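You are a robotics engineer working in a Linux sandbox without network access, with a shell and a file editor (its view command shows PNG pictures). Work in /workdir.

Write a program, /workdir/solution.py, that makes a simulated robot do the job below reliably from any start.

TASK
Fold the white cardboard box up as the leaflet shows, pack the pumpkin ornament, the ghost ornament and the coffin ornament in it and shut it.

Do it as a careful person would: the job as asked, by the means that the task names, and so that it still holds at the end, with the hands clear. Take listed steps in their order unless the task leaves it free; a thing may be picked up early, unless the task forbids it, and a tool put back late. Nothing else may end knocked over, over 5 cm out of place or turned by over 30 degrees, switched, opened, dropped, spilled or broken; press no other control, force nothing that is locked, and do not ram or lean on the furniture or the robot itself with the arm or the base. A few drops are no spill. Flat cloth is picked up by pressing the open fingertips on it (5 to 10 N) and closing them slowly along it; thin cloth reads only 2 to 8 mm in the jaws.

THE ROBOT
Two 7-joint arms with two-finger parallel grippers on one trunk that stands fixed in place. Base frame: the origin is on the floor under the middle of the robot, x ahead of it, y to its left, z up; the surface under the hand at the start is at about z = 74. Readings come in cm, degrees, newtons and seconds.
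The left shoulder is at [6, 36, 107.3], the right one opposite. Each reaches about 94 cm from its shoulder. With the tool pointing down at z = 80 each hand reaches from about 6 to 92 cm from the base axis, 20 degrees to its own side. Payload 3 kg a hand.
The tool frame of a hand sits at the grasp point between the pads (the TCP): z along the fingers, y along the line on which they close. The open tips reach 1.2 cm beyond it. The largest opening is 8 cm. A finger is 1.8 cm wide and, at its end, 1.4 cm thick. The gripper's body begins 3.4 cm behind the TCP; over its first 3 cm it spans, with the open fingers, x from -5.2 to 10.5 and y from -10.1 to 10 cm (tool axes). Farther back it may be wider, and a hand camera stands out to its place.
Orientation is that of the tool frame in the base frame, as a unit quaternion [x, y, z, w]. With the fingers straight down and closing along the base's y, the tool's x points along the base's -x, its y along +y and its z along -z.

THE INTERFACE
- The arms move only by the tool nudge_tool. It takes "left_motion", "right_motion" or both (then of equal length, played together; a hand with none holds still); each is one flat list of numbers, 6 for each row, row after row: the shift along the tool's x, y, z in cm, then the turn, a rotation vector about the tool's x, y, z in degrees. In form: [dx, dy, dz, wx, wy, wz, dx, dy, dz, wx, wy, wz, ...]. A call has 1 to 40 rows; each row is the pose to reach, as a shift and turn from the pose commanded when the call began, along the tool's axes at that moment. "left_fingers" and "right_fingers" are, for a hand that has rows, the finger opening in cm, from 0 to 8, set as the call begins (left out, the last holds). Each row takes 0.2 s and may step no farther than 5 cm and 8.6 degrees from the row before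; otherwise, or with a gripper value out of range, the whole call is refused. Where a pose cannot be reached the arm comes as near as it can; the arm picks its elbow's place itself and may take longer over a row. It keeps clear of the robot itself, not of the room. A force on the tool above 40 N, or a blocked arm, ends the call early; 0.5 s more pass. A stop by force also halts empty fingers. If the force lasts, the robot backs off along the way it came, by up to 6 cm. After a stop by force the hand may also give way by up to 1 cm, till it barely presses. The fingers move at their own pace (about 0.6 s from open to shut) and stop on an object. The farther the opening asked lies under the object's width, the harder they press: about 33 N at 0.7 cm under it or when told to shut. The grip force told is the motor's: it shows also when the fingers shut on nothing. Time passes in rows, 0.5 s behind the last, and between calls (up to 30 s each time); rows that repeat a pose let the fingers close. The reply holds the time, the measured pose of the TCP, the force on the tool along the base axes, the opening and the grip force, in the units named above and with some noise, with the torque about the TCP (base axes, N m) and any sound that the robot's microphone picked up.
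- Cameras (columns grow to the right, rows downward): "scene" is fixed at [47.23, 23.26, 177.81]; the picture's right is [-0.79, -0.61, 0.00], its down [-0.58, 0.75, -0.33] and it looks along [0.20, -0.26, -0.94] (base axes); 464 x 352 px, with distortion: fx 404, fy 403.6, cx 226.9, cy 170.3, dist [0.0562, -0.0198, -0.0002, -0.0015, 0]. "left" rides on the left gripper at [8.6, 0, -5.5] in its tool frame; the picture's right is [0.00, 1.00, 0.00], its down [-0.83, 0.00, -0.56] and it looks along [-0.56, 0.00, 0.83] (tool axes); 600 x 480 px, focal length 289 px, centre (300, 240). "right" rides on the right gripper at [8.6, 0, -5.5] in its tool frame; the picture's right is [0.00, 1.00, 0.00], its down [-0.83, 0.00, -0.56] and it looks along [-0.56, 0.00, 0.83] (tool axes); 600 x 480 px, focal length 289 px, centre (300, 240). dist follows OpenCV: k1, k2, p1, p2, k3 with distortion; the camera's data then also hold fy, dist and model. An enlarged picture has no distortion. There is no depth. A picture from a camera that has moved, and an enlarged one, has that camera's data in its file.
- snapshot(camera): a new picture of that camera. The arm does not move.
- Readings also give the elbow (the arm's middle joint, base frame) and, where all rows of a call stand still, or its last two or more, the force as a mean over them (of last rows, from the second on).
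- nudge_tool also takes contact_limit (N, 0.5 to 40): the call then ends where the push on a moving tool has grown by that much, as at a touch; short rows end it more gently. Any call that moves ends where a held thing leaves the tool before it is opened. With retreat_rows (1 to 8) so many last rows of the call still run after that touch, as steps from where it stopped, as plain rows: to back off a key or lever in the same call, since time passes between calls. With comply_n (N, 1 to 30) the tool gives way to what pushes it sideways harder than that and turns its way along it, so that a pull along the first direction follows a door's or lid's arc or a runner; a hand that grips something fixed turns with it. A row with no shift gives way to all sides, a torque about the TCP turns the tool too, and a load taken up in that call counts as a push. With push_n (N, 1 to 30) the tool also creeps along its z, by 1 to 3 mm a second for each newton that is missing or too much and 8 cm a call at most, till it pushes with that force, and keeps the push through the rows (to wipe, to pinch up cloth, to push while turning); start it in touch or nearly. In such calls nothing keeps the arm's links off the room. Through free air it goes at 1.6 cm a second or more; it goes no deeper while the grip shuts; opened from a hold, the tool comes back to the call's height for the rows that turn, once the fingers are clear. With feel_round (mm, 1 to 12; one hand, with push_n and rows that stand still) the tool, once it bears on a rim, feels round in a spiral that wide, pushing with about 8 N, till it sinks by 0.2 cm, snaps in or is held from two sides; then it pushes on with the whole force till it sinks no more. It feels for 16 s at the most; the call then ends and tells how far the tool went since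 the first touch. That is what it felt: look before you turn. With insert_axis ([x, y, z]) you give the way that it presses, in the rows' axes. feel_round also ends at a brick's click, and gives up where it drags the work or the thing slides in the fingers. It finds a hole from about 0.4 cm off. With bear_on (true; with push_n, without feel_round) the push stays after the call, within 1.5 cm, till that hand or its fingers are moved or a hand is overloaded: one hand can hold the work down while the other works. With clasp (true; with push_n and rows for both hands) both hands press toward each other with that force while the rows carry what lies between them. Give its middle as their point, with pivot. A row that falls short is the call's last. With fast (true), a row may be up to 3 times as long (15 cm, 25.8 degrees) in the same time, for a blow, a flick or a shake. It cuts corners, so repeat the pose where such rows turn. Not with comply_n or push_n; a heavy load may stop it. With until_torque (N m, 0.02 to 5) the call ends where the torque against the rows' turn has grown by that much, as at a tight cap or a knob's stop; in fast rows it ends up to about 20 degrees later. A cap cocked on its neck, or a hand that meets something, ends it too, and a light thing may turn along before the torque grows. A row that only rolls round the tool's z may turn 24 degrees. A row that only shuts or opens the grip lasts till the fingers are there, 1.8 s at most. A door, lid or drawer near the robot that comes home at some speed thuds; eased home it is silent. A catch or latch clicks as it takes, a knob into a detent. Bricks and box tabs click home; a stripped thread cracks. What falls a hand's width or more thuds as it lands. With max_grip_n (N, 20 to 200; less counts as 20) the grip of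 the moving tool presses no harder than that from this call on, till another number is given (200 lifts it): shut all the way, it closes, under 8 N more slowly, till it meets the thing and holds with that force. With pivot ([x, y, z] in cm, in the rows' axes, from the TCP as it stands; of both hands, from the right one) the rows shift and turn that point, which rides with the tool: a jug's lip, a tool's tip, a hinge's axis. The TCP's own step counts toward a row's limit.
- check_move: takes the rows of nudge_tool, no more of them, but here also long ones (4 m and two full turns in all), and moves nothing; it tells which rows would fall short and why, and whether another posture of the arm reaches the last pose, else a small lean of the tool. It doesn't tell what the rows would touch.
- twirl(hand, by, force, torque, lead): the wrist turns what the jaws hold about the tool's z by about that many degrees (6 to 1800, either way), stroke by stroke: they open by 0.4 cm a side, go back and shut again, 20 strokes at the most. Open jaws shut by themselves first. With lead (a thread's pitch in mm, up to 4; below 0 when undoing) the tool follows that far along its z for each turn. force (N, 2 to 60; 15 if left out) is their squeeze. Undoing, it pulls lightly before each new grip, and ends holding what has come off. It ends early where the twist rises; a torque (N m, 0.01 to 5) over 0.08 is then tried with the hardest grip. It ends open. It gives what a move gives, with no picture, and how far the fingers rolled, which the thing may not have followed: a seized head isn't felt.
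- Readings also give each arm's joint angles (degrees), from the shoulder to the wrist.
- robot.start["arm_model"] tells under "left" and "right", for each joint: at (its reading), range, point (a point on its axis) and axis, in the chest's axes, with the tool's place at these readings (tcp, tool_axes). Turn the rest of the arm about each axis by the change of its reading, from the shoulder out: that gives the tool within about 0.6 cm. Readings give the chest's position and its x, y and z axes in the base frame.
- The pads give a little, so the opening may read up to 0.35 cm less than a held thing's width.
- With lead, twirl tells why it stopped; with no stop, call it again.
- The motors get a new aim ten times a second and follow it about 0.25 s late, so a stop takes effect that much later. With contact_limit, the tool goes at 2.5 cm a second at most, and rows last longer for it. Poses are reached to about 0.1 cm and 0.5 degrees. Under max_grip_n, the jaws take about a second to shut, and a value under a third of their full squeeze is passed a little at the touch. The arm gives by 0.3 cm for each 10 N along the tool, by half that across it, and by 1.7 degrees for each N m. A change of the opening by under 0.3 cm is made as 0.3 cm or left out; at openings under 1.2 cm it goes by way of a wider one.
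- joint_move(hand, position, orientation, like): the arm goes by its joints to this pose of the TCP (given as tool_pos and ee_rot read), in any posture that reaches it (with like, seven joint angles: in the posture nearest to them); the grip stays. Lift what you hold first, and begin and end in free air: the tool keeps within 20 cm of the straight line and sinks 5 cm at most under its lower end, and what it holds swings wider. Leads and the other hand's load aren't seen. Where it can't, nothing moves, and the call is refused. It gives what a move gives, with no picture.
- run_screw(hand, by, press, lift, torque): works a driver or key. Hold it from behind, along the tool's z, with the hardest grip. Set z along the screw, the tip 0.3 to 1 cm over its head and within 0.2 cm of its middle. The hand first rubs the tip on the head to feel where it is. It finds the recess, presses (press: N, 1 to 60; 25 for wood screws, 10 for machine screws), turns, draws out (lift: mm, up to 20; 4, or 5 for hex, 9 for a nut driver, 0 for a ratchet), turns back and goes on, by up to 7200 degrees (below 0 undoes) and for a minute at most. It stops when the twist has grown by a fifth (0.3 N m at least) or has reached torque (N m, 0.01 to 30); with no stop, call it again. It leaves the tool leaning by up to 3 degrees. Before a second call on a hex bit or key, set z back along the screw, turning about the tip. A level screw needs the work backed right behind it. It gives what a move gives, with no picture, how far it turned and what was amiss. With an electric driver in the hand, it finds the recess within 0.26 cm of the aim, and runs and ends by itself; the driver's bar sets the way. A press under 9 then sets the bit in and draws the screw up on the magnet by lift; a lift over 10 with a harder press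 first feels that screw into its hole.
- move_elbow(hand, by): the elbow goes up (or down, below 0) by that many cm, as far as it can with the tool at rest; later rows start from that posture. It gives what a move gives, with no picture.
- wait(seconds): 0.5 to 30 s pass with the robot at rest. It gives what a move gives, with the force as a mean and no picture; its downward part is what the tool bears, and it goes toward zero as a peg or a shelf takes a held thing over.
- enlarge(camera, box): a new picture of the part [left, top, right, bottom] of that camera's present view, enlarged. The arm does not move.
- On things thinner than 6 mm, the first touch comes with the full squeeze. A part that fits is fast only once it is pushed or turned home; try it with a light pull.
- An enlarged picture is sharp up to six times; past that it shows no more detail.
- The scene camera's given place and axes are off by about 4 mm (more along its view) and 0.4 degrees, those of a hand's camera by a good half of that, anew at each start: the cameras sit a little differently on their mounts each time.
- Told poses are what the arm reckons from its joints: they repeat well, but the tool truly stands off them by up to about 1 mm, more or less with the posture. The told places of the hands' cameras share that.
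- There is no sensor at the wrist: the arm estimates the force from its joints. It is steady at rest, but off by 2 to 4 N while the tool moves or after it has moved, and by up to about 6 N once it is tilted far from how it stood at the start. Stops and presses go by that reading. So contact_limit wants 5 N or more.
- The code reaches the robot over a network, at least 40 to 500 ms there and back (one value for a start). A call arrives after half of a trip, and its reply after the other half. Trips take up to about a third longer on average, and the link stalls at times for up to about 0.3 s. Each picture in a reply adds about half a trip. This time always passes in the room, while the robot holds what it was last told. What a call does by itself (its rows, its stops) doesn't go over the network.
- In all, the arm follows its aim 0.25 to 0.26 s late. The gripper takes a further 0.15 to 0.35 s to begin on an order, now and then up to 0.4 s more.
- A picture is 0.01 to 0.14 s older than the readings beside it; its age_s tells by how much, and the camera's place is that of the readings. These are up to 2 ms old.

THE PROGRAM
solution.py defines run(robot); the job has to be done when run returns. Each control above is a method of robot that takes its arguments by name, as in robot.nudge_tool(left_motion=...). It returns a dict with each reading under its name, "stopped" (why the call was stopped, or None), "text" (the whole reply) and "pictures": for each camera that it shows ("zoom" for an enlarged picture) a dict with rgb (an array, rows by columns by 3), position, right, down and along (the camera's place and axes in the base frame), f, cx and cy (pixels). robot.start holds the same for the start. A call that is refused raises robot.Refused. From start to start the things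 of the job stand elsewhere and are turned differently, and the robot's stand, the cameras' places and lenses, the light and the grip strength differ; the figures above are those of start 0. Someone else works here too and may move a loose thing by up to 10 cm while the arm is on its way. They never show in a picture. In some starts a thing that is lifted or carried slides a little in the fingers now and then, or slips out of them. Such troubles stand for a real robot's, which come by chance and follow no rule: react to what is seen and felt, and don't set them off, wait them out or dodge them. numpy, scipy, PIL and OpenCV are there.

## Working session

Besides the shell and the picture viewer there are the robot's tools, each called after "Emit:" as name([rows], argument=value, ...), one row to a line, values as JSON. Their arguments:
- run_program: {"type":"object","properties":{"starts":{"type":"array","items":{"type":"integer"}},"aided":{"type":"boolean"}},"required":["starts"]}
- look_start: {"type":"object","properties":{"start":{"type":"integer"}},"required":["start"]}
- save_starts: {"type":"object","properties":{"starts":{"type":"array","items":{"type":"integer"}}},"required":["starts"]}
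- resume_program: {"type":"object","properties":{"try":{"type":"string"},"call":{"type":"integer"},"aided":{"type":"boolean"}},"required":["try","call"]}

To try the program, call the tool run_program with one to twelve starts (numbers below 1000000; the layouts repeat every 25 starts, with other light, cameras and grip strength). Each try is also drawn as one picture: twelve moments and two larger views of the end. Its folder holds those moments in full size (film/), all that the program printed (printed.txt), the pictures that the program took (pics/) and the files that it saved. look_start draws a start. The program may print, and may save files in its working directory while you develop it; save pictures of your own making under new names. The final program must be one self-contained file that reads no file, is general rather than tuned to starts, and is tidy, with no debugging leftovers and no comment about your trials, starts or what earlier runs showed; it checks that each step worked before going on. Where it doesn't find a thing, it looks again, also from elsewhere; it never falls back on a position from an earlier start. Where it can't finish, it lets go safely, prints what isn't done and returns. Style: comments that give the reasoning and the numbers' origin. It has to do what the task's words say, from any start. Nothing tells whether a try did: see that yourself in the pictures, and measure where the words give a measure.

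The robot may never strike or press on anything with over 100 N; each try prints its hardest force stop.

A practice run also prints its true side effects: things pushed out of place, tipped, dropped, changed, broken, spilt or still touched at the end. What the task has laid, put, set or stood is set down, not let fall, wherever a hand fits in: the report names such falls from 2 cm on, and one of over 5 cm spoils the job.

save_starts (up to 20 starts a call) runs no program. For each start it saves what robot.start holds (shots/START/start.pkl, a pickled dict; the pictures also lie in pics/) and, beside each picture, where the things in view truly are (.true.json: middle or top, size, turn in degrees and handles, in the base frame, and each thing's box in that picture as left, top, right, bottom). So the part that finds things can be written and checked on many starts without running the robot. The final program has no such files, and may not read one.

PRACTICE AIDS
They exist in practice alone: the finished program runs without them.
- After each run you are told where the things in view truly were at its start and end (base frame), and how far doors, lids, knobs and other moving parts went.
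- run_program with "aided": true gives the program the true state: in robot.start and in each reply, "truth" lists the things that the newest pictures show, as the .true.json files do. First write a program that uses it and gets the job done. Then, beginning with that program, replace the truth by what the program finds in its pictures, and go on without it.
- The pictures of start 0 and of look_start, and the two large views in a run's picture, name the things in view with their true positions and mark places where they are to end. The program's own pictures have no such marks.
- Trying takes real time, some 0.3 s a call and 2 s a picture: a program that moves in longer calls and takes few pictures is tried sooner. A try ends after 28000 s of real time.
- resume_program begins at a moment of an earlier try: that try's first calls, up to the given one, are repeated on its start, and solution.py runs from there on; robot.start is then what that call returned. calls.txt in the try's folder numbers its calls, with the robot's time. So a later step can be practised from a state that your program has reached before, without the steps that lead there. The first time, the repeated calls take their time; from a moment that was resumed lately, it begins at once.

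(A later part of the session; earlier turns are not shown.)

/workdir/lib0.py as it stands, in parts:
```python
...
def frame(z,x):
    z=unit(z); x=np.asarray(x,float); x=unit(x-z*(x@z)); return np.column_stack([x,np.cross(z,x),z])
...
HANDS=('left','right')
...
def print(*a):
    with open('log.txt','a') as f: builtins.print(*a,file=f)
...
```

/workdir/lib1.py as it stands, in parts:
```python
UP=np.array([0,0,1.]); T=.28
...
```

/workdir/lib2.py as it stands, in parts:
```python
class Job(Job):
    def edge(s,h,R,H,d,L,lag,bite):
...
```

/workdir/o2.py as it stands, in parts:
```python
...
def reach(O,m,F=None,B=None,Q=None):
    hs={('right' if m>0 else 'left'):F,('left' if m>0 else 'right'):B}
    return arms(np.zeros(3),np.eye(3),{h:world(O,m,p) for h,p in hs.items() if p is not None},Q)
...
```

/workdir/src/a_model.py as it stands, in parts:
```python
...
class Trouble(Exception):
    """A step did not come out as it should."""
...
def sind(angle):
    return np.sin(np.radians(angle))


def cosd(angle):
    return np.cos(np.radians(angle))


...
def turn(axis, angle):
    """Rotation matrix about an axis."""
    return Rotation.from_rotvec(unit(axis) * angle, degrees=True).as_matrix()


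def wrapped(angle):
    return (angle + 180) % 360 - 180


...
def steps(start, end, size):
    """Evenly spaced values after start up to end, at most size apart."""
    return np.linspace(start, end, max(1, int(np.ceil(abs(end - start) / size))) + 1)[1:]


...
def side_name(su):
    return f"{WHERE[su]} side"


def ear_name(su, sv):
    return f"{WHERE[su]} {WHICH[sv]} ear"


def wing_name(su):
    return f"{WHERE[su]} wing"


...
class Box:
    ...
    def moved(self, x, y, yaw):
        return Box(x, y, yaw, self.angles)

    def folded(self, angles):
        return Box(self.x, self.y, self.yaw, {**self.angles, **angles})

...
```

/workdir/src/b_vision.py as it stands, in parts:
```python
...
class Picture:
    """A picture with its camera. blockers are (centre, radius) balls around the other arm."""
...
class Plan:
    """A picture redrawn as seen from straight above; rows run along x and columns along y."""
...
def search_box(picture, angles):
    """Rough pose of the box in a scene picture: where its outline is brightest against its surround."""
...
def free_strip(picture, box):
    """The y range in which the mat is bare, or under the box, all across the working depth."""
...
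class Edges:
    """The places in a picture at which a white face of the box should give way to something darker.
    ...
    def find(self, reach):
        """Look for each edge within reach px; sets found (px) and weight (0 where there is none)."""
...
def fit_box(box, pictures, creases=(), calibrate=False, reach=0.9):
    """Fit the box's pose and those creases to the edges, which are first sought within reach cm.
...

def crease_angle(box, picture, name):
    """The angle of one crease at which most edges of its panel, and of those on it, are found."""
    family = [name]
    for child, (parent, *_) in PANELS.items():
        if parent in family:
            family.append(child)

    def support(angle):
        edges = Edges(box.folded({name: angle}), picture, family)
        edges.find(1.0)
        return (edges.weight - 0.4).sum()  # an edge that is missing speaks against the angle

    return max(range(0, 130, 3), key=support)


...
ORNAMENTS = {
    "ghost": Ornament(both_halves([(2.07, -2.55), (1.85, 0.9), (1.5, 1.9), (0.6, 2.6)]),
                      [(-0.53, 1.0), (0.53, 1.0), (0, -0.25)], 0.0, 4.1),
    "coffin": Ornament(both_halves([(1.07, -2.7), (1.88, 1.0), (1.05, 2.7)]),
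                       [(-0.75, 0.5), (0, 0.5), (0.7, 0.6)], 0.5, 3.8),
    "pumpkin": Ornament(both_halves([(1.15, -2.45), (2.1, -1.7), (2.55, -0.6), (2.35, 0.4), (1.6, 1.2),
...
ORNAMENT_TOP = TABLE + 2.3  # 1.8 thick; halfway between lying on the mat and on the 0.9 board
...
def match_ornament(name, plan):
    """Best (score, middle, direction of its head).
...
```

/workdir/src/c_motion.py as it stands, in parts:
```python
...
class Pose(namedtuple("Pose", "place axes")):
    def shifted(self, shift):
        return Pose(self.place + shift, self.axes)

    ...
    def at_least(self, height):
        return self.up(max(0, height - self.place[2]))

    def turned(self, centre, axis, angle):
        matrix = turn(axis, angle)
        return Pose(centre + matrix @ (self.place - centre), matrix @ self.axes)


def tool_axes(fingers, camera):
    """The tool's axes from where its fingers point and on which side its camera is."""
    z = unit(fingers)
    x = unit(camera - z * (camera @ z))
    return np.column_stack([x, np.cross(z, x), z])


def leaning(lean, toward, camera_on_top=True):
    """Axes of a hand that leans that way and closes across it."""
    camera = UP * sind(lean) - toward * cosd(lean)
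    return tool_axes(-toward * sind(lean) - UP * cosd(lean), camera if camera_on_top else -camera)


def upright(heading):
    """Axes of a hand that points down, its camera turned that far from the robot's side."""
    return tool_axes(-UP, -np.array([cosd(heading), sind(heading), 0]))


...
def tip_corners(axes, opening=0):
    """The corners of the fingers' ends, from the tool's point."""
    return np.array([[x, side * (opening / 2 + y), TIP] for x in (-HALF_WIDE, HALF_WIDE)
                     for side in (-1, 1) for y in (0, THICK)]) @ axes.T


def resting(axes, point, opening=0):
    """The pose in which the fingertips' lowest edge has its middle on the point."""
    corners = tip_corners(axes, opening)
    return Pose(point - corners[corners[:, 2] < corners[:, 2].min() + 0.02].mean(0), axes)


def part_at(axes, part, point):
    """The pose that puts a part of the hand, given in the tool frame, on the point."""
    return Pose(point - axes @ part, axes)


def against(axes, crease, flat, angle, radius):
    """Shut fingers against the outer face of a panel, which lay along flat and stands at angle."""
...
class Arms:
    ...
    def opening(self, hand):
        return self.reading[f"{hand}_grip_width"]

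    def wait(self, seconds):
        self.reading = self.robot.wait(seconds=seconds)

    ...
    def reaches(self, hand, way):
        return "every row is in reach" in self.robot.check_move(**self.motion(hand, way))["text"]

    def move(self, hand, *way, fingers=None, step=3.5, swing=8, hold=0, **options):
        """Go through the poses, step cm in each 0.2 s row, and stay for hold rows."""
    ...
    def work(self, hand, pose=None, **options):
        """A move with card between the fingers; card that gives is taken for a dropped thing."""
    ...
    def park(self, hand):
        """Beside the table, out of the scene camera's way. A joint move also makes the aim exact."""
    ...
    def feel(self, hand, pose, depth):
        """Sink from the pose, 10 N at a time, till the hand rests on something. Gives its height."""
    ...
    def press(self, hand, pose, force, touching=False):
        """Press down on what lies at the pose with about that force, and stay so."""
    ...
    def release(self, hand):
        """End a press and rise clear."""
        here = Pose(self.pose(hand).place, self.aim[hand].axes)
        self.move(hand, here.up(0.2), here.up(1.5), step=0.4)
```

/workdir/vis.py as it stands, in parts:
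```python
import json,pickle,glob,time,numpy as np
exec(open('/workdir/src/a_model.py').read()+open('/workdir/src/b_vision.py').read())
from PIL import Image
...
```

```bash
cd /workdir && cat > src/d_look.py <<'EOF'
# -------------------------------------------------------------------- looking

# The middle of the part of a hand's picture that its fingers leave free, in the tool frame.
SIGHT = np.array([-sind(17.6), 0, cosd(17.6)])
HAND_BALLS = [((0, 0, -1), 3), ((0, -6.5, -7), 5), ((0, 0, -7), 6), ((0, 6.5, -7), 5), (CAMERA, 3),
              ((0, 0, -14), 6)]
WRIST = np.array([0, 0, -21])


def toward_shoulder(hand, place, line):
    """Axes of an upright hand with its camera along the line, on the side the wrist manages best."""
    return tool_axes(-UP, line if line @ (SHOULDER[hand] - place) > 0 else -line)


def overhead(hand, target, height, spin=0):
    """An upright hand that looks at the target, drawn in to a reach that is easy at that height."""
    out = (target - SHOULDER[hand]) * [1, 1, 0]
    place = SHOULDER[hand] + out * min(1, 66 / np.linalg.norm(out)) + UP * (TABLE + height)
    return Pose(place, upright(np.degrees(np.arctan2(out[1], out[0])) + spin))


class Lookout(Arms):
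    """Keeps track of where the box is and how far it is folded."""

    def __init__(self, robot):
        super().__init__(robot)
        self.box = None
        self.mounts = dict.fromkeys((*HANDS, "scene"), np.zeros(6))
        self.strip = None

    def angle(self, crease):
        return self.box.angles.get(crease, 0)

    def picture(self, camera):
        self.wait(0.5)  # a picture is a little older than its readings, so the hand must be at rest
        data = self.robot.snapshot(camera=camera)["pictures"][camera]
        blockers = []
        for hand in set(HANDS) - {camera}:
            place, axes = self.pose(hand)
            blockers += [(place + axes @ centre, radius) for centre, radius in HAND_BALLS]
            blockers += [(centre, 9) for centre in np.linspace(place + axes @ WRIST, self.reading[f"{hand}_elbow"], 6)]
        return Picture(camera, data, self.mounts[camera], blockers)

    def measure(self, pictures, creases=(), **options):
        """Bring the box up to date. The creases named may stand at any angle, the others as before."""
        box = self.box
        for crease in creases:
            box = box.folded({crease: crease_angle(box, pictures, crease)})
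        box, share = fit_box(box, pictures, [name for name, angle in box.angles.items() if angle], **options)
        if share < 0.55:
            raise Trouble("the box is not where it should be")
        self.box = box

    def find_box(self, creases=()):
        """From the scene camera roughly, then from both hands exactly."""
        for hand in HANDS:
            self.park(hand)
        scene = self.picture("scene")
        rough = search_box(scene, self.box.angles if self.box else {})
        self.box = fit_box(rough, [scene], reach=1.5)[0]
        # The first time, the flat blank also serves to find how each hand's camera sits on its
        # mount, which takes views from several heights and sides.
        first = self.strip is None
        pictures = []
        for hand in HANDS:
            target = self.box.at(0, 17 if hand == self.box.back else -4, 0)
            for height, spin in ((27, 0), (17, 65), (21, -65)) if first else ((24, 0),):
                self.fly(hand, overhead(hand, target, height, spin))
                pictures.append(self.picture(hand))
            self.park(hand)
        self.box = fit_box(self.box, pictures, calibrate=first, reach=1.5)[0]
        self.measure(pictures, creases, calibrate=first)
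        if first:
            self.mounts.update({picture.camera: picture.mount for picture in pictures})
            self.strip = free_strip(scene, rough)

    def outward(self, hand):
        return self.box.v if hand == self.box.back else -self.box.v

    def station(self, hand, axes=None, fingers=None, out=23):
        """To the hand's own end of the box. Only there is it far enough from the other to turn."""
        place = self.box.origin + self.outward(hand) * out + UP * 19
        self.move(hand, self.aim[hand].at_least(TABLE + 9), Pose(place, self.aim[hand].axes))
        if axes is not None:
            self.fly(hand, Pose(place, axes), fingers)

    def look(self, hand, *creases, out=23):
        self.station(hand, leaning(35, self.outward(hand)), out=out)
        self.measure([self.picture(hand)], creases)

    def look_down(self, hand, *creases):
        """A look that is in reach however the box lies."""
        self.fly(hand, overhead(hand, self.box.origin + self.outward(hand) * 7, 22))
        self.measure([self.picture(hand)], creases)

    def spot(self, name, near, span, scale):
        """Match an ornament in the right hand's picture, within span cm of a place."""
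        ranges = [(middle - span, middle + span) for middle in near[:2]]
        return match_ornament(name, Plan(self.picture("right"), *ranges, ORNAMENT_TOP, scale))

    def find_ornament(self, name):
        """Gives its middle and the way its head points; the right hand is then just above it."""
        beside = np.array([68, self.strip[0] - 7, TABLE])  # what bounds the free strip there is the board
        for place in (beside, self.box.at(0, 0, 0), self.box.at(0, -20 * self.box.lid_side, 0),
                      beside - [0, 14, 0], beside - [12, 0, 0], beside + [12, 0, 0]):
            self.fly("right", overhead("right", place, 25))
            score, middle, head = self.spot(name, place, 22, 6)
            if score < 0.3:
                continue
            axes = toward_shoulder("right", middle, head)
            self.fly("right", part_at(axes, CAMERA + SIGHT * 18, middle))
            score, middle, head = self.spot(name, middle, 8, 10)
            if score > 0.4:
                return middle, head
        raise Trouble(f"the {name} is nowhere to be seen")


EOF
python3 - <<'EOF'
b=open('/workdir/src/b_vision.py').read()
b=b.replace('''def crease_angle(box, picture, name):''','''def crease_angle(box, pictures, name):''')
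b=b.replace('''        edges = Edges(box.folded({name: angle}), picture, family)
        edges.find(1.0)
        return (edges.weight - 0.4).sum()  # an edge that is missing speaks against the angle
''','''        views = [Edges(box.folded({name: angle}), picture, family) for picture in pictures]
        for edges in views:
            edges.find(1.0)
        return sum((edges.weight - 0.4).sum() for edges in views)  # a missing edge speaks against it
''')
open('/workdir/src/b_vision.py','w').write(b)
EOF
cat > src/e_job.py <<'EOF'
# -------------------------------------------------------------------- the job

# A crease keeps about 0.62 of a bend that is held for some seconds, so a panel that is to stay
# upright has to be bent to 150 degrees or more. Bend (degrees), time held (s), least angle accepted:
SIDE_BEND = 151, 7, 72   # the ears' roots meet the floor, so a side stays at only 80 to 85
EAR_BEND = 160, 3, 80
WING_BEND = 168, 5, 85
# The lid has no catch. Bent no further than this, the flap stays at about 62 degrees and
# springs against the inner wall hard enough to hold the lid shut.
FLAP_BEND = 112, 3, 48

WORK_X = 63.5    # here the near wing is over the table and the right arm reaches the far ears
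FRONT_ROOM = 22.5  # mat needed from the base's middle: to get under the inner wall,
FLAP_ROOM = 37     # to get under the flap,
LID_STATION = 34   # and how far out a hand must be to rise while the other holds the lid
# (u, v) of each ornament in the box and whether the fingers close along v there. The fingers are
# 2.5 cm thick at the walls' top, so the last one goes in crosswise.
SLOTS = {"ghost": (3.2, 2.3, True), "coffin": (-3.2, 2.3, True), "pumpkin": (-0.8, -3.0, False)}


class Job(Lookout):

    # ---- holding and moving the box

    def hold_down(self, hand, v, lean):
        """Pin the card to the table; 28 N holds it against the 10 N it takes to lift an edge."""
        pose = resting(leaning(lean, self.outward(hand)), self.box.at(0, v, CARD))
        self.fly(hand, pose.up(1.2), fingers=0)
        self.press(hand, pose, 28)

    def palm_over(self, hand, distance, lean):
        """Hover with the palm across both side walls. Gives the pose in which it lies on them."""
        axes = leaning(lean, self.outward(hand), camera_on_top=False)
        pose = part_at(axes, [2, 0, PALM], self.box.origin + self.outward(hand) * distance + UP * HEIGHT)
        self.station(hand, axes, fingers=0)
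        self.fly(hand, pose.up(1.5))
        return pose

    def shift_box(self, x, y):
        """Take the box by a wall and set it down at (x, y), with the lid straight to one side."""
        box = self.box
        swing = wrapped(90 - 90 * box.lid_side - box.yaw)
        if np.hypot(x - box.x, y - box.y) < 1.2 and abs(swing) < 3:
            return
        if self.angle("front wall") > 80:
            hand, grip = box.front, Pose(box.at(0, -7.83, 3.9), tool_axes(-UP, -box.u))
            self.station(hand, grip.axes)
        else:  # by a side wall, abreast of the blank's middle
            place = box.at(-SIDE if self.angle(side_name(-1)) > SIDE_BEND[2] else SIDE, 5, 3.7)
            hand, grip = "left", Pose(place, toward_shoulder("left", place, box.v))
        self.fly(hand, grip.up(3.5), fingers=4)
        self.move(hand, grip, step=1)
        self.work(hand, fingers=0, hold=4)

        # While the box turns, its ends are kept inside the free strip.
        stages = [box.moved(box.x + (x - box.x) * share, box.y + (y - box.y) * share, box.yaw + swing * share)
                  for share in np.linspace(0, 1, 9)]
        spans = [np.concatenate(list(stage.corners().values()))[:, 1] for stage in stages]
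        bounds = np.r_[self.strip, spans[0], spans[-1]]
        way = []
        for stage, span in zip(stages, spans):
            aside = max(0, bounds.min() - span.min()) - max(0, span.max() - bounds.max())
            way.append(grip.turned(box.origin, UP, stage.yaw - box.yaw)
                       .shifted(stage.origin - box.origin + [0, aside, 0.25]))
        self.move(hand, *way, way[-1].up(-0.25), step=1.2, swing=4, hold=1)
        self.work(hand, fingers=3.5, hold=3)
        self.move(hand, self.aim[hand].up(5))
        self.box = stages[-1]
        self.look(hand)

    def make_room(self, lid_room, x=WORK_X, front_room=FRONT_ROOM):
        """Shift the box till the free strip reaches that far on each side of its base."""
        right, left = (front_room, lid_room)[::self.box.lid_side]
        # Where the strip is too narrow, the left is the side to give: the mat ends before the shirts begin.
        y = max(min(self.box.y, self.strip[1] - left), self.strip[0] + right)
        for _ in range(2):  # a second time only if the wall slid in the fingers
            self.shift_box(x, y)

    # ---- bending a panel

    def lift_edge(self, hand, axes, crease, flat, length, lag=0.33, height=CLEAR):
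        """Lift a flat panel, which no finger gets under, by the friction on its cut edge.

        crease is a point on the table under the crease and flat the way the panel lies from it.
        The backs of the shut fingers push on the edge with about 10 N and rise along its arc.
        """
        lead = (tip_corners(axes) @ -flat).max() - resting(axes, np.zeros(3)).place @ flat

        def at(out, up):  # the leading finger's back that far out, the tips that far up
            return resting(axes, crease + flat * (out + lead) + UP * up)

        # The edge is under 3 mm high, so the height is taken by touch from the card itself.
        top = at(length - 1.5 - lead, CARD)
        self.fly(hand, top.up(1), fingers=0, height=height)
        level = self.feel(hand, top.up(0.15), 0.9) - top.place[2] + 0.06
        self.move(hand, top.up(0.6), at(length + 0.8, CARD + 0.6), step=1)
        self.move(hand, at(length + 0.8, level), step=0.3, hold=2)
        level -= self.lag(hand)[2]
        self.move(hand, at(length + 0.6, level), step=0.2)
        bite = 0.45
        for _ in range(4):
            self.move(hand, at(length - bite, level), step=0.22, hold=1)
            missing = lag - self.lag(hand) @ flat
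            if missing < 0.05:
                break
            bite += min(0.45, 1.6 * missing)
        # Past 45 degrees the edge slides off the finger; the panel then stays at about 15.
        self.move(hand, *(at((length - bite - min(0.15, angle / 100)) * cosd(angle),
                             level + (length - 0.3) * sind(angle)) for angle in steps(0, 45, 14 / length)), hold=1)
        self.move(hand, at(length + 2, length * sind(45)), step=0.6)

    def bend_inward(self, hand, name, axes, crease, flat, length, bend, height=CLEAR):
        """Lift a side or a wing, then get under it and bend it far past upright."""
        if self.angle(name) < 10:
            self.lift_edge(hand, axes, crease, flat, length, height=height)
        radius = length - 1.1

        def at(out, up):  # the shut fingers' leading back that far out from the crease
            return resting(axes, crease + flat * (out + THICK) + UP * up)

        def pushing(angle):  # up to upright the panel's edge slides on the finger, then the tip on the panel
            if angle <= 90:
                return at(length * cosd(angle) + CARD / 2 * sind(angle), max(0.3, length * sind(angle) - 0.95))
            return at(radius * cosd(angle) + CARD / 2 * sind(angle), radius * sind(angle) + CARD / 2 * (1 - cosd(angle)))

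        if self.angle(name) >= 10:
            self.fly(hand, at(length + 2, 3), fingers=0, height=height)
        self.move(hand, at(length + 1, 0.3), pushing(10), step=1)
        self.move(hand, *map(pushing, steps(10, bend[0], 5)), hold=2)
        self.wait(bend[1])
        self.move(hand, *map(pushing, steps(bend[0], 70, 9)), at(length * cosd(70) + 0.5, radius + 3), hold=1)

    def expect(self, creases, bend):
        low = [name for name in creases if self.angle(name) < bend[2]]
        if low:
            raise Trouble(f"the {' and the '.join(low)} did not stay bent")

    # ---- leaflet step 2: the sides

    def side_plan(self):
        """Which side to raise next, and which hand holds: the first way that both arms reach."""
        for su in (-1, 1):
            if self.angle(side_name(su)) >= SIDE_BEND[2]:
                continue
            for holder, lifter in (HANDS[::-1], HANDS):
                toward = self.outward(holder)
                # Both poses are taken 2 cm too far out, to have some reach to spare.
                hold = resting(leaning(45, toward), self.box.origin + toward * 11.8 + [2, 0, 0])
                lift = resting(leaning(30, -toward), self.box.at(su * 16, 0, 0) + toward * 6.5 + [2, 0, 0])
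                if all(self.reaches(hand, [pose.at_least(CLEAR), pose])
                       for hand, pose in ((holder, hold), (lifter, lift))):
                    return su, holder, lifter
        raise Trouble("no side is in reach")

    def raise_side(self):
        su, holder, lifter = self.side_plan()
        end = 1 if holder == self.box.back else -1
        self.hold_down(holder, 11.8 * end, 45)
        self.look_down(lifter)
        # The push comes as near to the holding hand as the side's length allows, or the blank would turn.
        self.bend_inward(lifter, side_name(su), leaning(30, self.outward(lifter)),
                         self.box.at(su * SIDE, 6.5 * end, 0), self.box.u * su, WALL, SIDE_BEND)
        self.release(holder)
        self.look_down(lifter, side_name(su))
        self.park(holder)
        self.expect([side_name(su)], SIDE_BEND)

    def raise_sides(self):
        """The first where the blank lies; it then serves as a handle to bring the other in reach."""
        def standing():
            return sum(self.angle(side_name(su)) >= SIDE_BEND[2] for su in (1, -1))

        if not standing():
            self.raise_side()
        self.make_room(FLAP_END + 1)
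        if standing() < 2:
            self.park("left")
            self.raise_side()

    # ---- leaflet step 3: the ears

    def fold_ear(self, hand, su, sv):
        box = self.box
        axes = leaning(30, box.v * sv)
        corners = tip_corners(axes)
        middle = corners.mean(0) * [1, 1, 0] + UP * corners[:, 2].min()

        def pushing(angle, up=2.6):  # 4.2 cm out on the ear, at half its height
            along = box.v * sv * cosd(angle) - box.u * su * sind(angle)
            outside = box.u * su * cosd(angle) + box.v * sv * sind(angle)
            gap = CARD / 2 + ((corners - middle) @ -outside).max()
            return Pose(box.at(su * 7.95, sv * EAR, up) + along * 4.2 + outside * gap - middle, axes)

        self.fly(hand, pushing(-15, 7), fingers=0, height=TABLE + 10)
        self.move(hand, pushing(-15), step=1.5)
        self.move(hand, *map(pushing, steps(-15, EAR_BEND[0], 8)), hold=1)
        self.wait(EAR_BEND[1])
        self.move(hand, *map(pushing, steps(EAR_BEND[0], 70, 14)), pushing(70, 7), hold=1)

    def fold_ears(self, sv):
        """Both ears at one end, while the other hand's palm keeps the sides from tipping."""
        worker, holder = (self.box.back, self.box.front)[::sv]
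        ears = [ear_name(su, sv) for su in (1, -1)]
        self.press(holder, self.palm_over(holder, 5.5, 25), 20)
        self.look(worker)
        for su in (1, -1):
            if self.angle(ear_name(su, sv)) < EAR_BEND[2]:
                self.fold_ear(worker, su, sv)
        self.release(holder)
        self.station(holder)
        self.look(worker, *ears)
        self.expect(ears, EAR_BEND)

    # ---- leaflet steps 4 to 6: the front wall

    def jaws(self, inward, up, tilt, opening):
        """Fingers that close along v and point tilt degrees into the box.

        The inner finger's tip is inward from the front wall's crease and up from the table.
        """
        box = self.box
        axes = tool_axes(box.v * sind(tilt) - UP * cosd(tilt), -box.u)
        closing = box.v * cosd(tilt) + UP * sind(tilt)
        return Pose(box.at(0, inward - END, up) - closing * opening / 2 - axes[:, 2] * TIP, axes)

    def square_sides(self):
        """Draw the sides upright by the front ears and hold them so, or the front wall would wedge."""
        box = self.box
        palm = self.palm_over(box.back, 6.5, 30)
        on_ears = Pose(box.at(0, -EAR, 4.45 + TIP), leaning(0, -box.v, camera_on_top=False))
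        self.station(box.front, on_ears.axes, fingers=8)
        self.fly(box.front, on_ears.up(1.1))
        self.move(box.front, on_ears.up(0.2), step=0.2, hold=1)
        self.work(box.front, on_ears, fingers=6.2, hold=5)
        self.press(box.back, palm, 24)
        self.move(box.front, on_ears.up(3), step=1)
        self.box = box.folded({side_name(1): 90, side_name(-1): 90})

    def raise_front_wall(self):
        """Stand the wall up and start the bend at its top; it falls back to about 50 degrees."""
        box, hand = self.box, self.box.front
        if box.corners()["inner wall"][:, 2].max() < TABLE + 0.9:
            axes = self.jaws(0, 0, -6, 0).axes
            self.station(hand, axes)
            self.lift_edge(hand, axes, box.at(0, -END - WALL, 0), -box.v, INNER_END - END - WALL, lag=0.27)

        def tip(inward, up, lean=25):
            return part_at(leaning(lean, -box.v), [HALF_WIDE, 0, TIP], box.at(0, inward - END, up))

        self.move(hand, tip(-12, 7, 0).shifted(-box.v * 2), fingers=0)
        self.move(hand, tip(-11.3, 4, 0), tip(-11.3, 1, 0), step=1.5)
        self.move(hand, tip(-11.2, 0.25, 0), step=0.3)
        # Under the free edge, then on an arc of 6.4 cm round the wall's crease, just above its top.
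        self.move(hand, tip(-10.1, 0.35, 3), tip(-9.9, 1.2, 12), tip(-9.3, 2.4, 22), tip(-8, 3.4), tip(-6.3, 4.3),
                  tip(-4.6, 4.8), tip(-3.2, 5.7), tip(-1.6, 6.35), tip(0, 6.5), tip(0.7, 6.5),
                  step=0.5, swing=4, hold=1)
        self.wait(3)
        self.move(hand, tip(1.2, 7.6), tip(2.6, 7.3), tip(3.6, 6.2), step=0.5, hold=6)
        self.move(hand, tip(1, 8), tip(-3, 9), tip(-7, 10), step=1.2, hold=1)

    def roll_front_wall(self):
        """The outer finger stands the wall up while the inner one folds the inner wall down over the ears."""
        box, hand = self.box, self.box.front

        def at(*place):  # 5 cm off the middle, so the fingers take in an ear and one of the tabs
            return self.jaws(*place).shifted(box.u * -5)

        self.move(hand, at(-7.5, 9, 5, 4.6), at(-6.5, 7.4, 5, 4.6), fingers=4.6)
        self.move(hand, at(-2.3, 7.4, 15, 4.6), at(-0.2, 6.9, 30, 4.6), at(1.6, 6.6, 36, 4.6), at(3.6, 6.4, 36, 4.6),
                  step=0.5, swing=3, hold=1)
        self.move(hand, at(3.1, 6.2, 36, 4.6), at(3.3, 5.52, 32, 4.6), step=0.5, swing=3, hold=1)
        for place in ((3.26, 4.4, 26, 4.2), (3, 3.6, 20, 3.6), (2.63, 3, 15, 3), (2.8, 1.3, 3, 3), (1.9, 1.25, 0, 2.1)):
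            self.work(hand, at(*place), fingers=place[3], step=0.35, swing=3, hold=2)
        # The sides must be free to give for the last of the fold. The tabs scrape over the floor
        # only under the full grip, and drop into their slots once the palm presses on the top.
        self.release(box.back)
        self.work(hand, at(1.7, 1.25, 0, 2.1), fingers=0, step=0.2, hold=6)
        self.work(hand, fingers=0, hold=2, max_grip_n=20)
        self.work(hand, at(1.7, -0.3, 0, 2.1), step=0.15, hold=2)
        self.work(hand, fingers=1.6, hold=5, max_grip_n=200)
        self.work(hand, at(1.7, 2.5, 0, 2.1), step=0.5)
        self.move(hand, at(1.7, 7, 0, 2.1), fingers=3, step=1.5)

    def lock_front_wall(self):
        box = self.box
        if self.angle("front wall") > 82:
            return
        self.square_sides()
        self.look(box.front)
        self.raise_front_wall()
        self.roll_front_wall()
        self.station(box.back)
        self.box = self.box.folded({"wall top": 82, "inner wall": 98})
        self.look(box.front, "front wall")
        if self.angle("front wall") <= 82:  # it springs back unless the tabs hold it
            raise Trouble("the inner wall's tabs did not lock")

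    # ---- leaflet step 8: the flap and the wings

    def fold_flap(self):
        box, hand = self.box, self.box.back
        crease = box.at(-3.5, END + WALL + LID, 0)
        length = FLAP_END - END - WALL - LID

        def tip(out, up, lean):
            return part_at(leaning(lean, box.v), [HALF_WIDE, 0, TIP], crease + box.v * out + UP * up)

        def pushing(angle):
            return against(leaning(42, box.v), crease + UP * CARD / 2, box.v, angle, 3.1)

        if self.angle("flap") < 10:
            axes = tool_axes(box.v * sind(6) - UP * cosd(6), -box.u)
            self.station(hand, axes, out=LID_STATION)
            self.lift_edge(hand, axes, crease, box.v, length)
            self.move(hand, self.aim[hand].up(2).shifted(box.v * 2), step=1.5)
        self.move(hand, tip(7, 4, 0), tip(5, 1, 0), fingers=0, step=1.5)
        self.move(hand, tip(4.8, 0.25, 0), step=0.3)
        self.move(hand, tip(3.9, 0.35, 3), tip(3.4, 1.3, 15), tip(2.3, 2.3, 30), step=0.4, swing=4)
        self.move(hand, *map(pushing, steps(50, FLAP_BEND[0], 5)), swing=4, hold=2)
        self.wait(FLAP_BEND[1])
        self.move(hand, *map(pushing, steps(FLAP_BEND[0], 50, 9)), pushing(50).up(4).shifted(box.v), hold=1)

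    def fold_wing(self, su):
        # The hands are too close here for this one to rise, so it comes and goes low, by the flap.
        box, hand = self.box, self.box.back
        gate = Pose(box.at(su * 11, 31, 8), leaning(30, box.v))
        axes = leaning(22, box.v)
        self.move(hand, gate, Pose(box.at(su * 12, 23, 8), axes))
        self.bend_inward(hand, wing_name(su), axes, box.at(su * WING, 23, 0), box.u * su, WING_WIDTH, WING_BEND,
                         height=TABLE + 8)
        self.move(hand, self.aim[hand].at_least(TABLE + 8), gate)

    def fold_lid_panels(self):
        """These are bent while the lid still lies on the table, which alone can back their creases."""
        self.make_room(FLAP_ROOM, front_room=END + 4)
        back, front = self.box.back, self.box.front
        self.station(back, out=LID_STATION)
        self.station(front, leaning(38, -self.box.v))
        self.hold_down(front, 17.5, 38)
        self.look(back, out=LID_STATION)
        if self.angle("flap") < FLAP_BEND[2]:
            self.fold_flap()
        wings = [wing_name(su) for su in (1, -1)]
        for su in (1, -1):
            if self.angle(wing_name(su)) < WING_BEND[2]:
                self.fold_wing(su)
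        self.station(back, out=LID_STATION)
        self.release(front)
        self.station(front)
        self.look(back, "flap", *wings, out=LID_STATION)
        self.expect(["flap"], FLAP_BEND)
        self.expect(wings, WING_BEND)

    # ---- packing

    def bring_in_reach(self):
        """Upright, the right hand reaches 79 cm from its shoulder; the farthest slot is 3.5 beyond the middle."""
        if np.linalg.norm((self.box.origin - SHOULDER["right"])[:2]) > 75:
            room = FLAP_END - 1.9 if self.box.lid_side < 0 else END + 6  # the bent flap is 1.9 shorter
            self.shift_box(WORK_X - 3, self.strip[0] + room)
        self.park("left")

    def take(self, name, middle, head):
        """Grip the ornament across its width. Gives the pose at which it rests on what it lay on."""
        ornament = ORNAMENTS[name]
        axes = toward_shoulder("right", middle, head)
        low = part_at(axes, [0, 0, TIP], (middle + head * ornament.grip) * [1, 1, 0] + UP * TABLE)
        self.move("right", low.up(5), fingers=ornament.width + 1.6)
        self.move("right", low.up(2.4), step=1)
        # The tips find what it lies on. They then grip 0.75 above that, so that in the box
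        # the palm stays over the walls.
        grip = low.up(self.feel("right", low.up(1.25), 1.7) - low.place[2] + 0.75)
        self.move("right", grip, step=0.5)
        self.work("right", fingers=0, hold=6, max_grip_n=25)
        if abs(self.opening("right") - ornament.width) > 0.8:
            raise Trouble(f"the fingers did not get the {name}")
        return grip

    def set_down(self, name, pose):
        """By touch, since the ornament may have slid in the fingers."""
        self.move("right", pose.up(1.2), step=1)
        self.feel("right", pose.up(0.6), 1.2)
        self.move("right", Pose(self.pose("right").place, pose.axes), step=0.3)
        self.move("right", fingers=ORNAMENTS[name].width + 0.7, hold=4, max_grip_n=200)
        self.move("right", pose.up(6), step=1.2)

    def pack(self, name):
        self.bring_in_reach()
        self.look_down("right")
        middle, head = self.find_ornament(name)
        grip = self.take(name, middle, head)
        u, v, along_v = SLOTS[name]
        slot = self.box.at(u, v, CARD + 0.75)
        axes = toward_shoulder("right", slot, self.box.u if along_v else self.box.v)
        end = part_at(axes, [(middle - grip.place) @ grip.axes[:, 0], 0, TIP], slot)
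        height = end.place[2] + HEIGHT + 0.6  # no higher than the walls need
        try:
            self.move("right", grip.at_least(height), step=1.2)
            self.move("right", end.at_least(height), step=2.5, swing=6)
        except Dropped:
            raise
        except Trouble:
            self.move("right", grip.at_least(height), step=2.5)
            self.set_down(name, grip)
            raise
        self.set_down(name, end)
        self.fly("right", overhead("right", slot, 17))
        score, middle, _ = self.spot(name, slot, 8, 10)
        if score < 0.3 or np.linalg.norm((middle - slot)[:2]) > 1.3:
            raise Trouble(f"the {name} does not lie in its place")

    # ---- leaflet steps 7 and 9: the back wall and the lid

    def raise_lid(self):
        """By the near wing, far enough that it stays 20 degrees up and a finger gets under it."""
        box, hand = self.box, self.box.back
        grip = Pose(box.at(-WING, 23.5, 2.9), leaning(46, box.v))

        def swung(angle):
            return grip.turned(box.at(0, END, CARD / 2), np.cross(box.v, UP), angle)

        self.fly(hand, grip.up(5), fingers=2.4)
        self.move(hand, grip, step=1)
        self.work(hand, fingers=0, hold=4)
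        self.move(hand, *map(swung, steps(0, 66, 4)), hold=10)
        self.move(hand, *map(swung, steps(66, 31, 6)), hold=1)
        self.work(hand, fingers=2.4, hold=3)
        self.move(hand, self.aim[hand].up(6))

    def swing_lid_over(self):
        """Push the back wall upright and the lid past it, ending with a press on the crease between them."""
        box, hand = self.box, self.box.back

        def pushing(wall, lid, radius, lean):
            crease = box.at(0, END + WALL * cosd(wall), CARD / 2 + WALL * sind(wall))
            return against(leaning(lean, box.v, camera_on_top=False), crease, box.v, wall + lid, radius)

        # Angles of the back wall and the lid, the finger's place on the lid and its lean. The wall's
        # crease is the weaker, so it is upright before the wings come down between the sides.
        keys = np.array([(18, 0, 13.6, 42), (45, 3, 13.6, 42), (79, 9, 13, 42), (90, 20, 12, 40),
                         (90, 40, 6, 35), (90, 50, 3, 30), (90, 58, 1.5, 28)])
        start = pushing(*keys[0])
        self.station(hand, start.axes, fingers=0, out=LID_STATION)
        self.move(hand, start.shifted(box.v * 5), start, step=1.5)
        for a, b in zip(keys, keys[1:]):
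            size = max(abs((b - a)[:2].sum()) / 4, abs(b[2] - a[2]) / 0.8)
            self.move(hand, *(pushing(*a + (b - a) * share) for share in steps(0, 1, 1 / size)))
        crease = part_at(leaning(28, box.v, camera_on_top=False), [0.55, 0, TIP], box.at(0, 8.22, 5.17))
        self.press(hand, crease, 20, touching=True)

    def tuck_flap(self):
        """One finger brings the lid down while the other bends the flap in to pass the wall's top."""
        box, hand = self.box, self.box.front

        def ray(angle):
            return np.array([cosd(angle), sind(angle)])

        def cupping(lid):  # the upper finger 2 cm before the flap's crease, the lower 2 cm down the flap
            hinge, flap = np.array([2 * END + 0.3, HEIGHT]), lid + 103
            upper = hinge + (LID - 2) * ray(lid) + CARD / 2 * ray(lid - 90)
            span = upper - (hinge + LID * ray(lid) + 2 * ray(flap) + CARD / 2 * ray(flap - 90))
            return *upper, np.degrees(np.arctan2(span[1], span[0])), np.linalg.norm(span)

        start = self.jaws(*cupping(153))
        away = start.up(4).shifted(box.v * -9)
        self.move(hand, self.aim[hand].up(1).shifted(box.v * -6), Pose(away.place, self.aim[hand].axes))
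        self.move(hand, away, start.shifted(start.axes[:, 2] * -3), fingers=cupping(153)[3])
        self.move(hand, start, step=0.4, hold=1)
        self.move(hand, *(self.jaws(*cupping(lid)) for lid in steps(153, 167, 1)), hold=1)
        inward, up, tilt, _ = cupping(167)
        self.work(hand, self.jaws(inward, up, tilt - 8, 5.5), fingers=5.5, step=0.5, hold=2)

    def press_lid_home(self):
        hand = self.box.front
        self.move(hand, self.jaws(3.3, 5.6, 15, 5.5), step=0.3, swing=2, hold=1)
        self.move(hand, self.jaws(3.3, HEIGHT - 0.2, 15, 5.5), step=0.2, hold=10)

    def lid_angle(self):
        """180 when the lid lies level on the box."""
        return self.angle("back wall") + self.angle("lid")

    def shut(self):
        back, front = self.box.back, self.box.front
        self.station(back, out=LID_STATION)
        if self.lid_angle() < 150:
            # Leaning this far, the front hand holds the box and stays out of the lid's way.
            on_wall = resting(leaning(55, -self.box.v), self.box.at(0, -EAR, HEIGHT + 0.05), 5)
            self.station(front, on_wall.axes, fingers=5)
            self.fly(front, on_wall.up(1.2))
            self.press(front, on_wall, 16)
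            self.look(back, out=LID_STATION)
            if self.angle("back wall") < 18:
                self.raise_lid()
            self.swing_lid_over()
            self.release(front)
            self.tuck_flap()
        else:  # the flap is in already and only the last push is lacking
            above = self.jaws(3.3, 10, 15, 5.5)
            self.station(front, above.axes, fingers=5.5)
            self.fly(front, above)
        self.press_lid_home()
        for hand in (back, front):
            self.release(hand)
            self.station(hand)
        self.wait(5)  # a lid that isn't held by its flap opens within this time
        self.box = self.box.folded({"back wall": 88, "lid": 92, "flap": 87})
        self.look(front, "lid")
        if self.lid_angle() < 175:
            raise Trouble("the lid did not stay shut")

    # ---- when something goes wrong

    def let_go(self):
        """Open a little, back away along the fingers, and then each hand to its own side."""
        for stage in ("open", "back", "aside"):
            for hand, side in zip(HANDS, (1, -1)):
                here = self.pose(hand)
                try:
                    if stage == "open":
                        self.move(hand, here, fingers=min(8, self.opening(hand) + 1), step=0.5, hold=3,
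                                  max_grip_n=200)
                    elif here.place[2] < CLEAR:
                        shift = here.axes[:, 2] * -4 if stage == "back" else np.array([0, 8 * side, 6])
                        self.move(hand, here.shifted(shift), step=1)
                except Trouble:
                    pass  # a hand that is stopped here still gets its next stage


def run(robot):
    job = Job(robot)
    # What is to be done, the step that does it, and the creases that it may leave at any angle.
    plan = [
        ("find the blank", lambda: job.strip or job.find_box(), ()),
        ("raise the sides", job.raise_sides, [side_name(su) for su in (1, -1)]),
        ("fold the back ears", lambda: job.fold_ears(1), [ear_name(su, 1) for su in (1, -1)]),
        ("fold the front ears", lambda: job.fold_ears(-1), [ear_name(su, -1) for su in (1, -1)]),
        ("lock the front wall", job.lock_front_wall, ["front wall", "wall top", "inner wall"]),
        ("fold the flap and the wings", job.fold_lid_panels, ["flap", wing_name(1), wing_name(-1)]),
        *((f"pack the {name}", lambda name=name: job.pack(name), ()) for name in SLOTS),
        ("shut the lid", job.shut, ["back wall", "lid", "flap"]),
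        ("take the hands away", lambda: [job.park(hand) for hand in HANDS], ()),
    ]
    for number, (what, step, creases) in enumerate(plan):
        for attempt in range(4):
            try:
                if attempt:
                    job.find_box(creases)
                step()
                break
            except (Trouble, robot.Refused) as trouble:
                print(f"Trying to {what}: {trouble}")
                job.let_go()
        else:
            print("Not done:", "; ".join(entry[0] for entry in plan[number:]))
            return
    print("The box is folded, packed and shut.")
EOF
wc -l src/*.py
```

```text
  172 src/a_model.py
  320 src/b_vision.py
  210 src/c_motion.py
  117 src/d_look.py
  556 src/e_job.py
 1375 total
```

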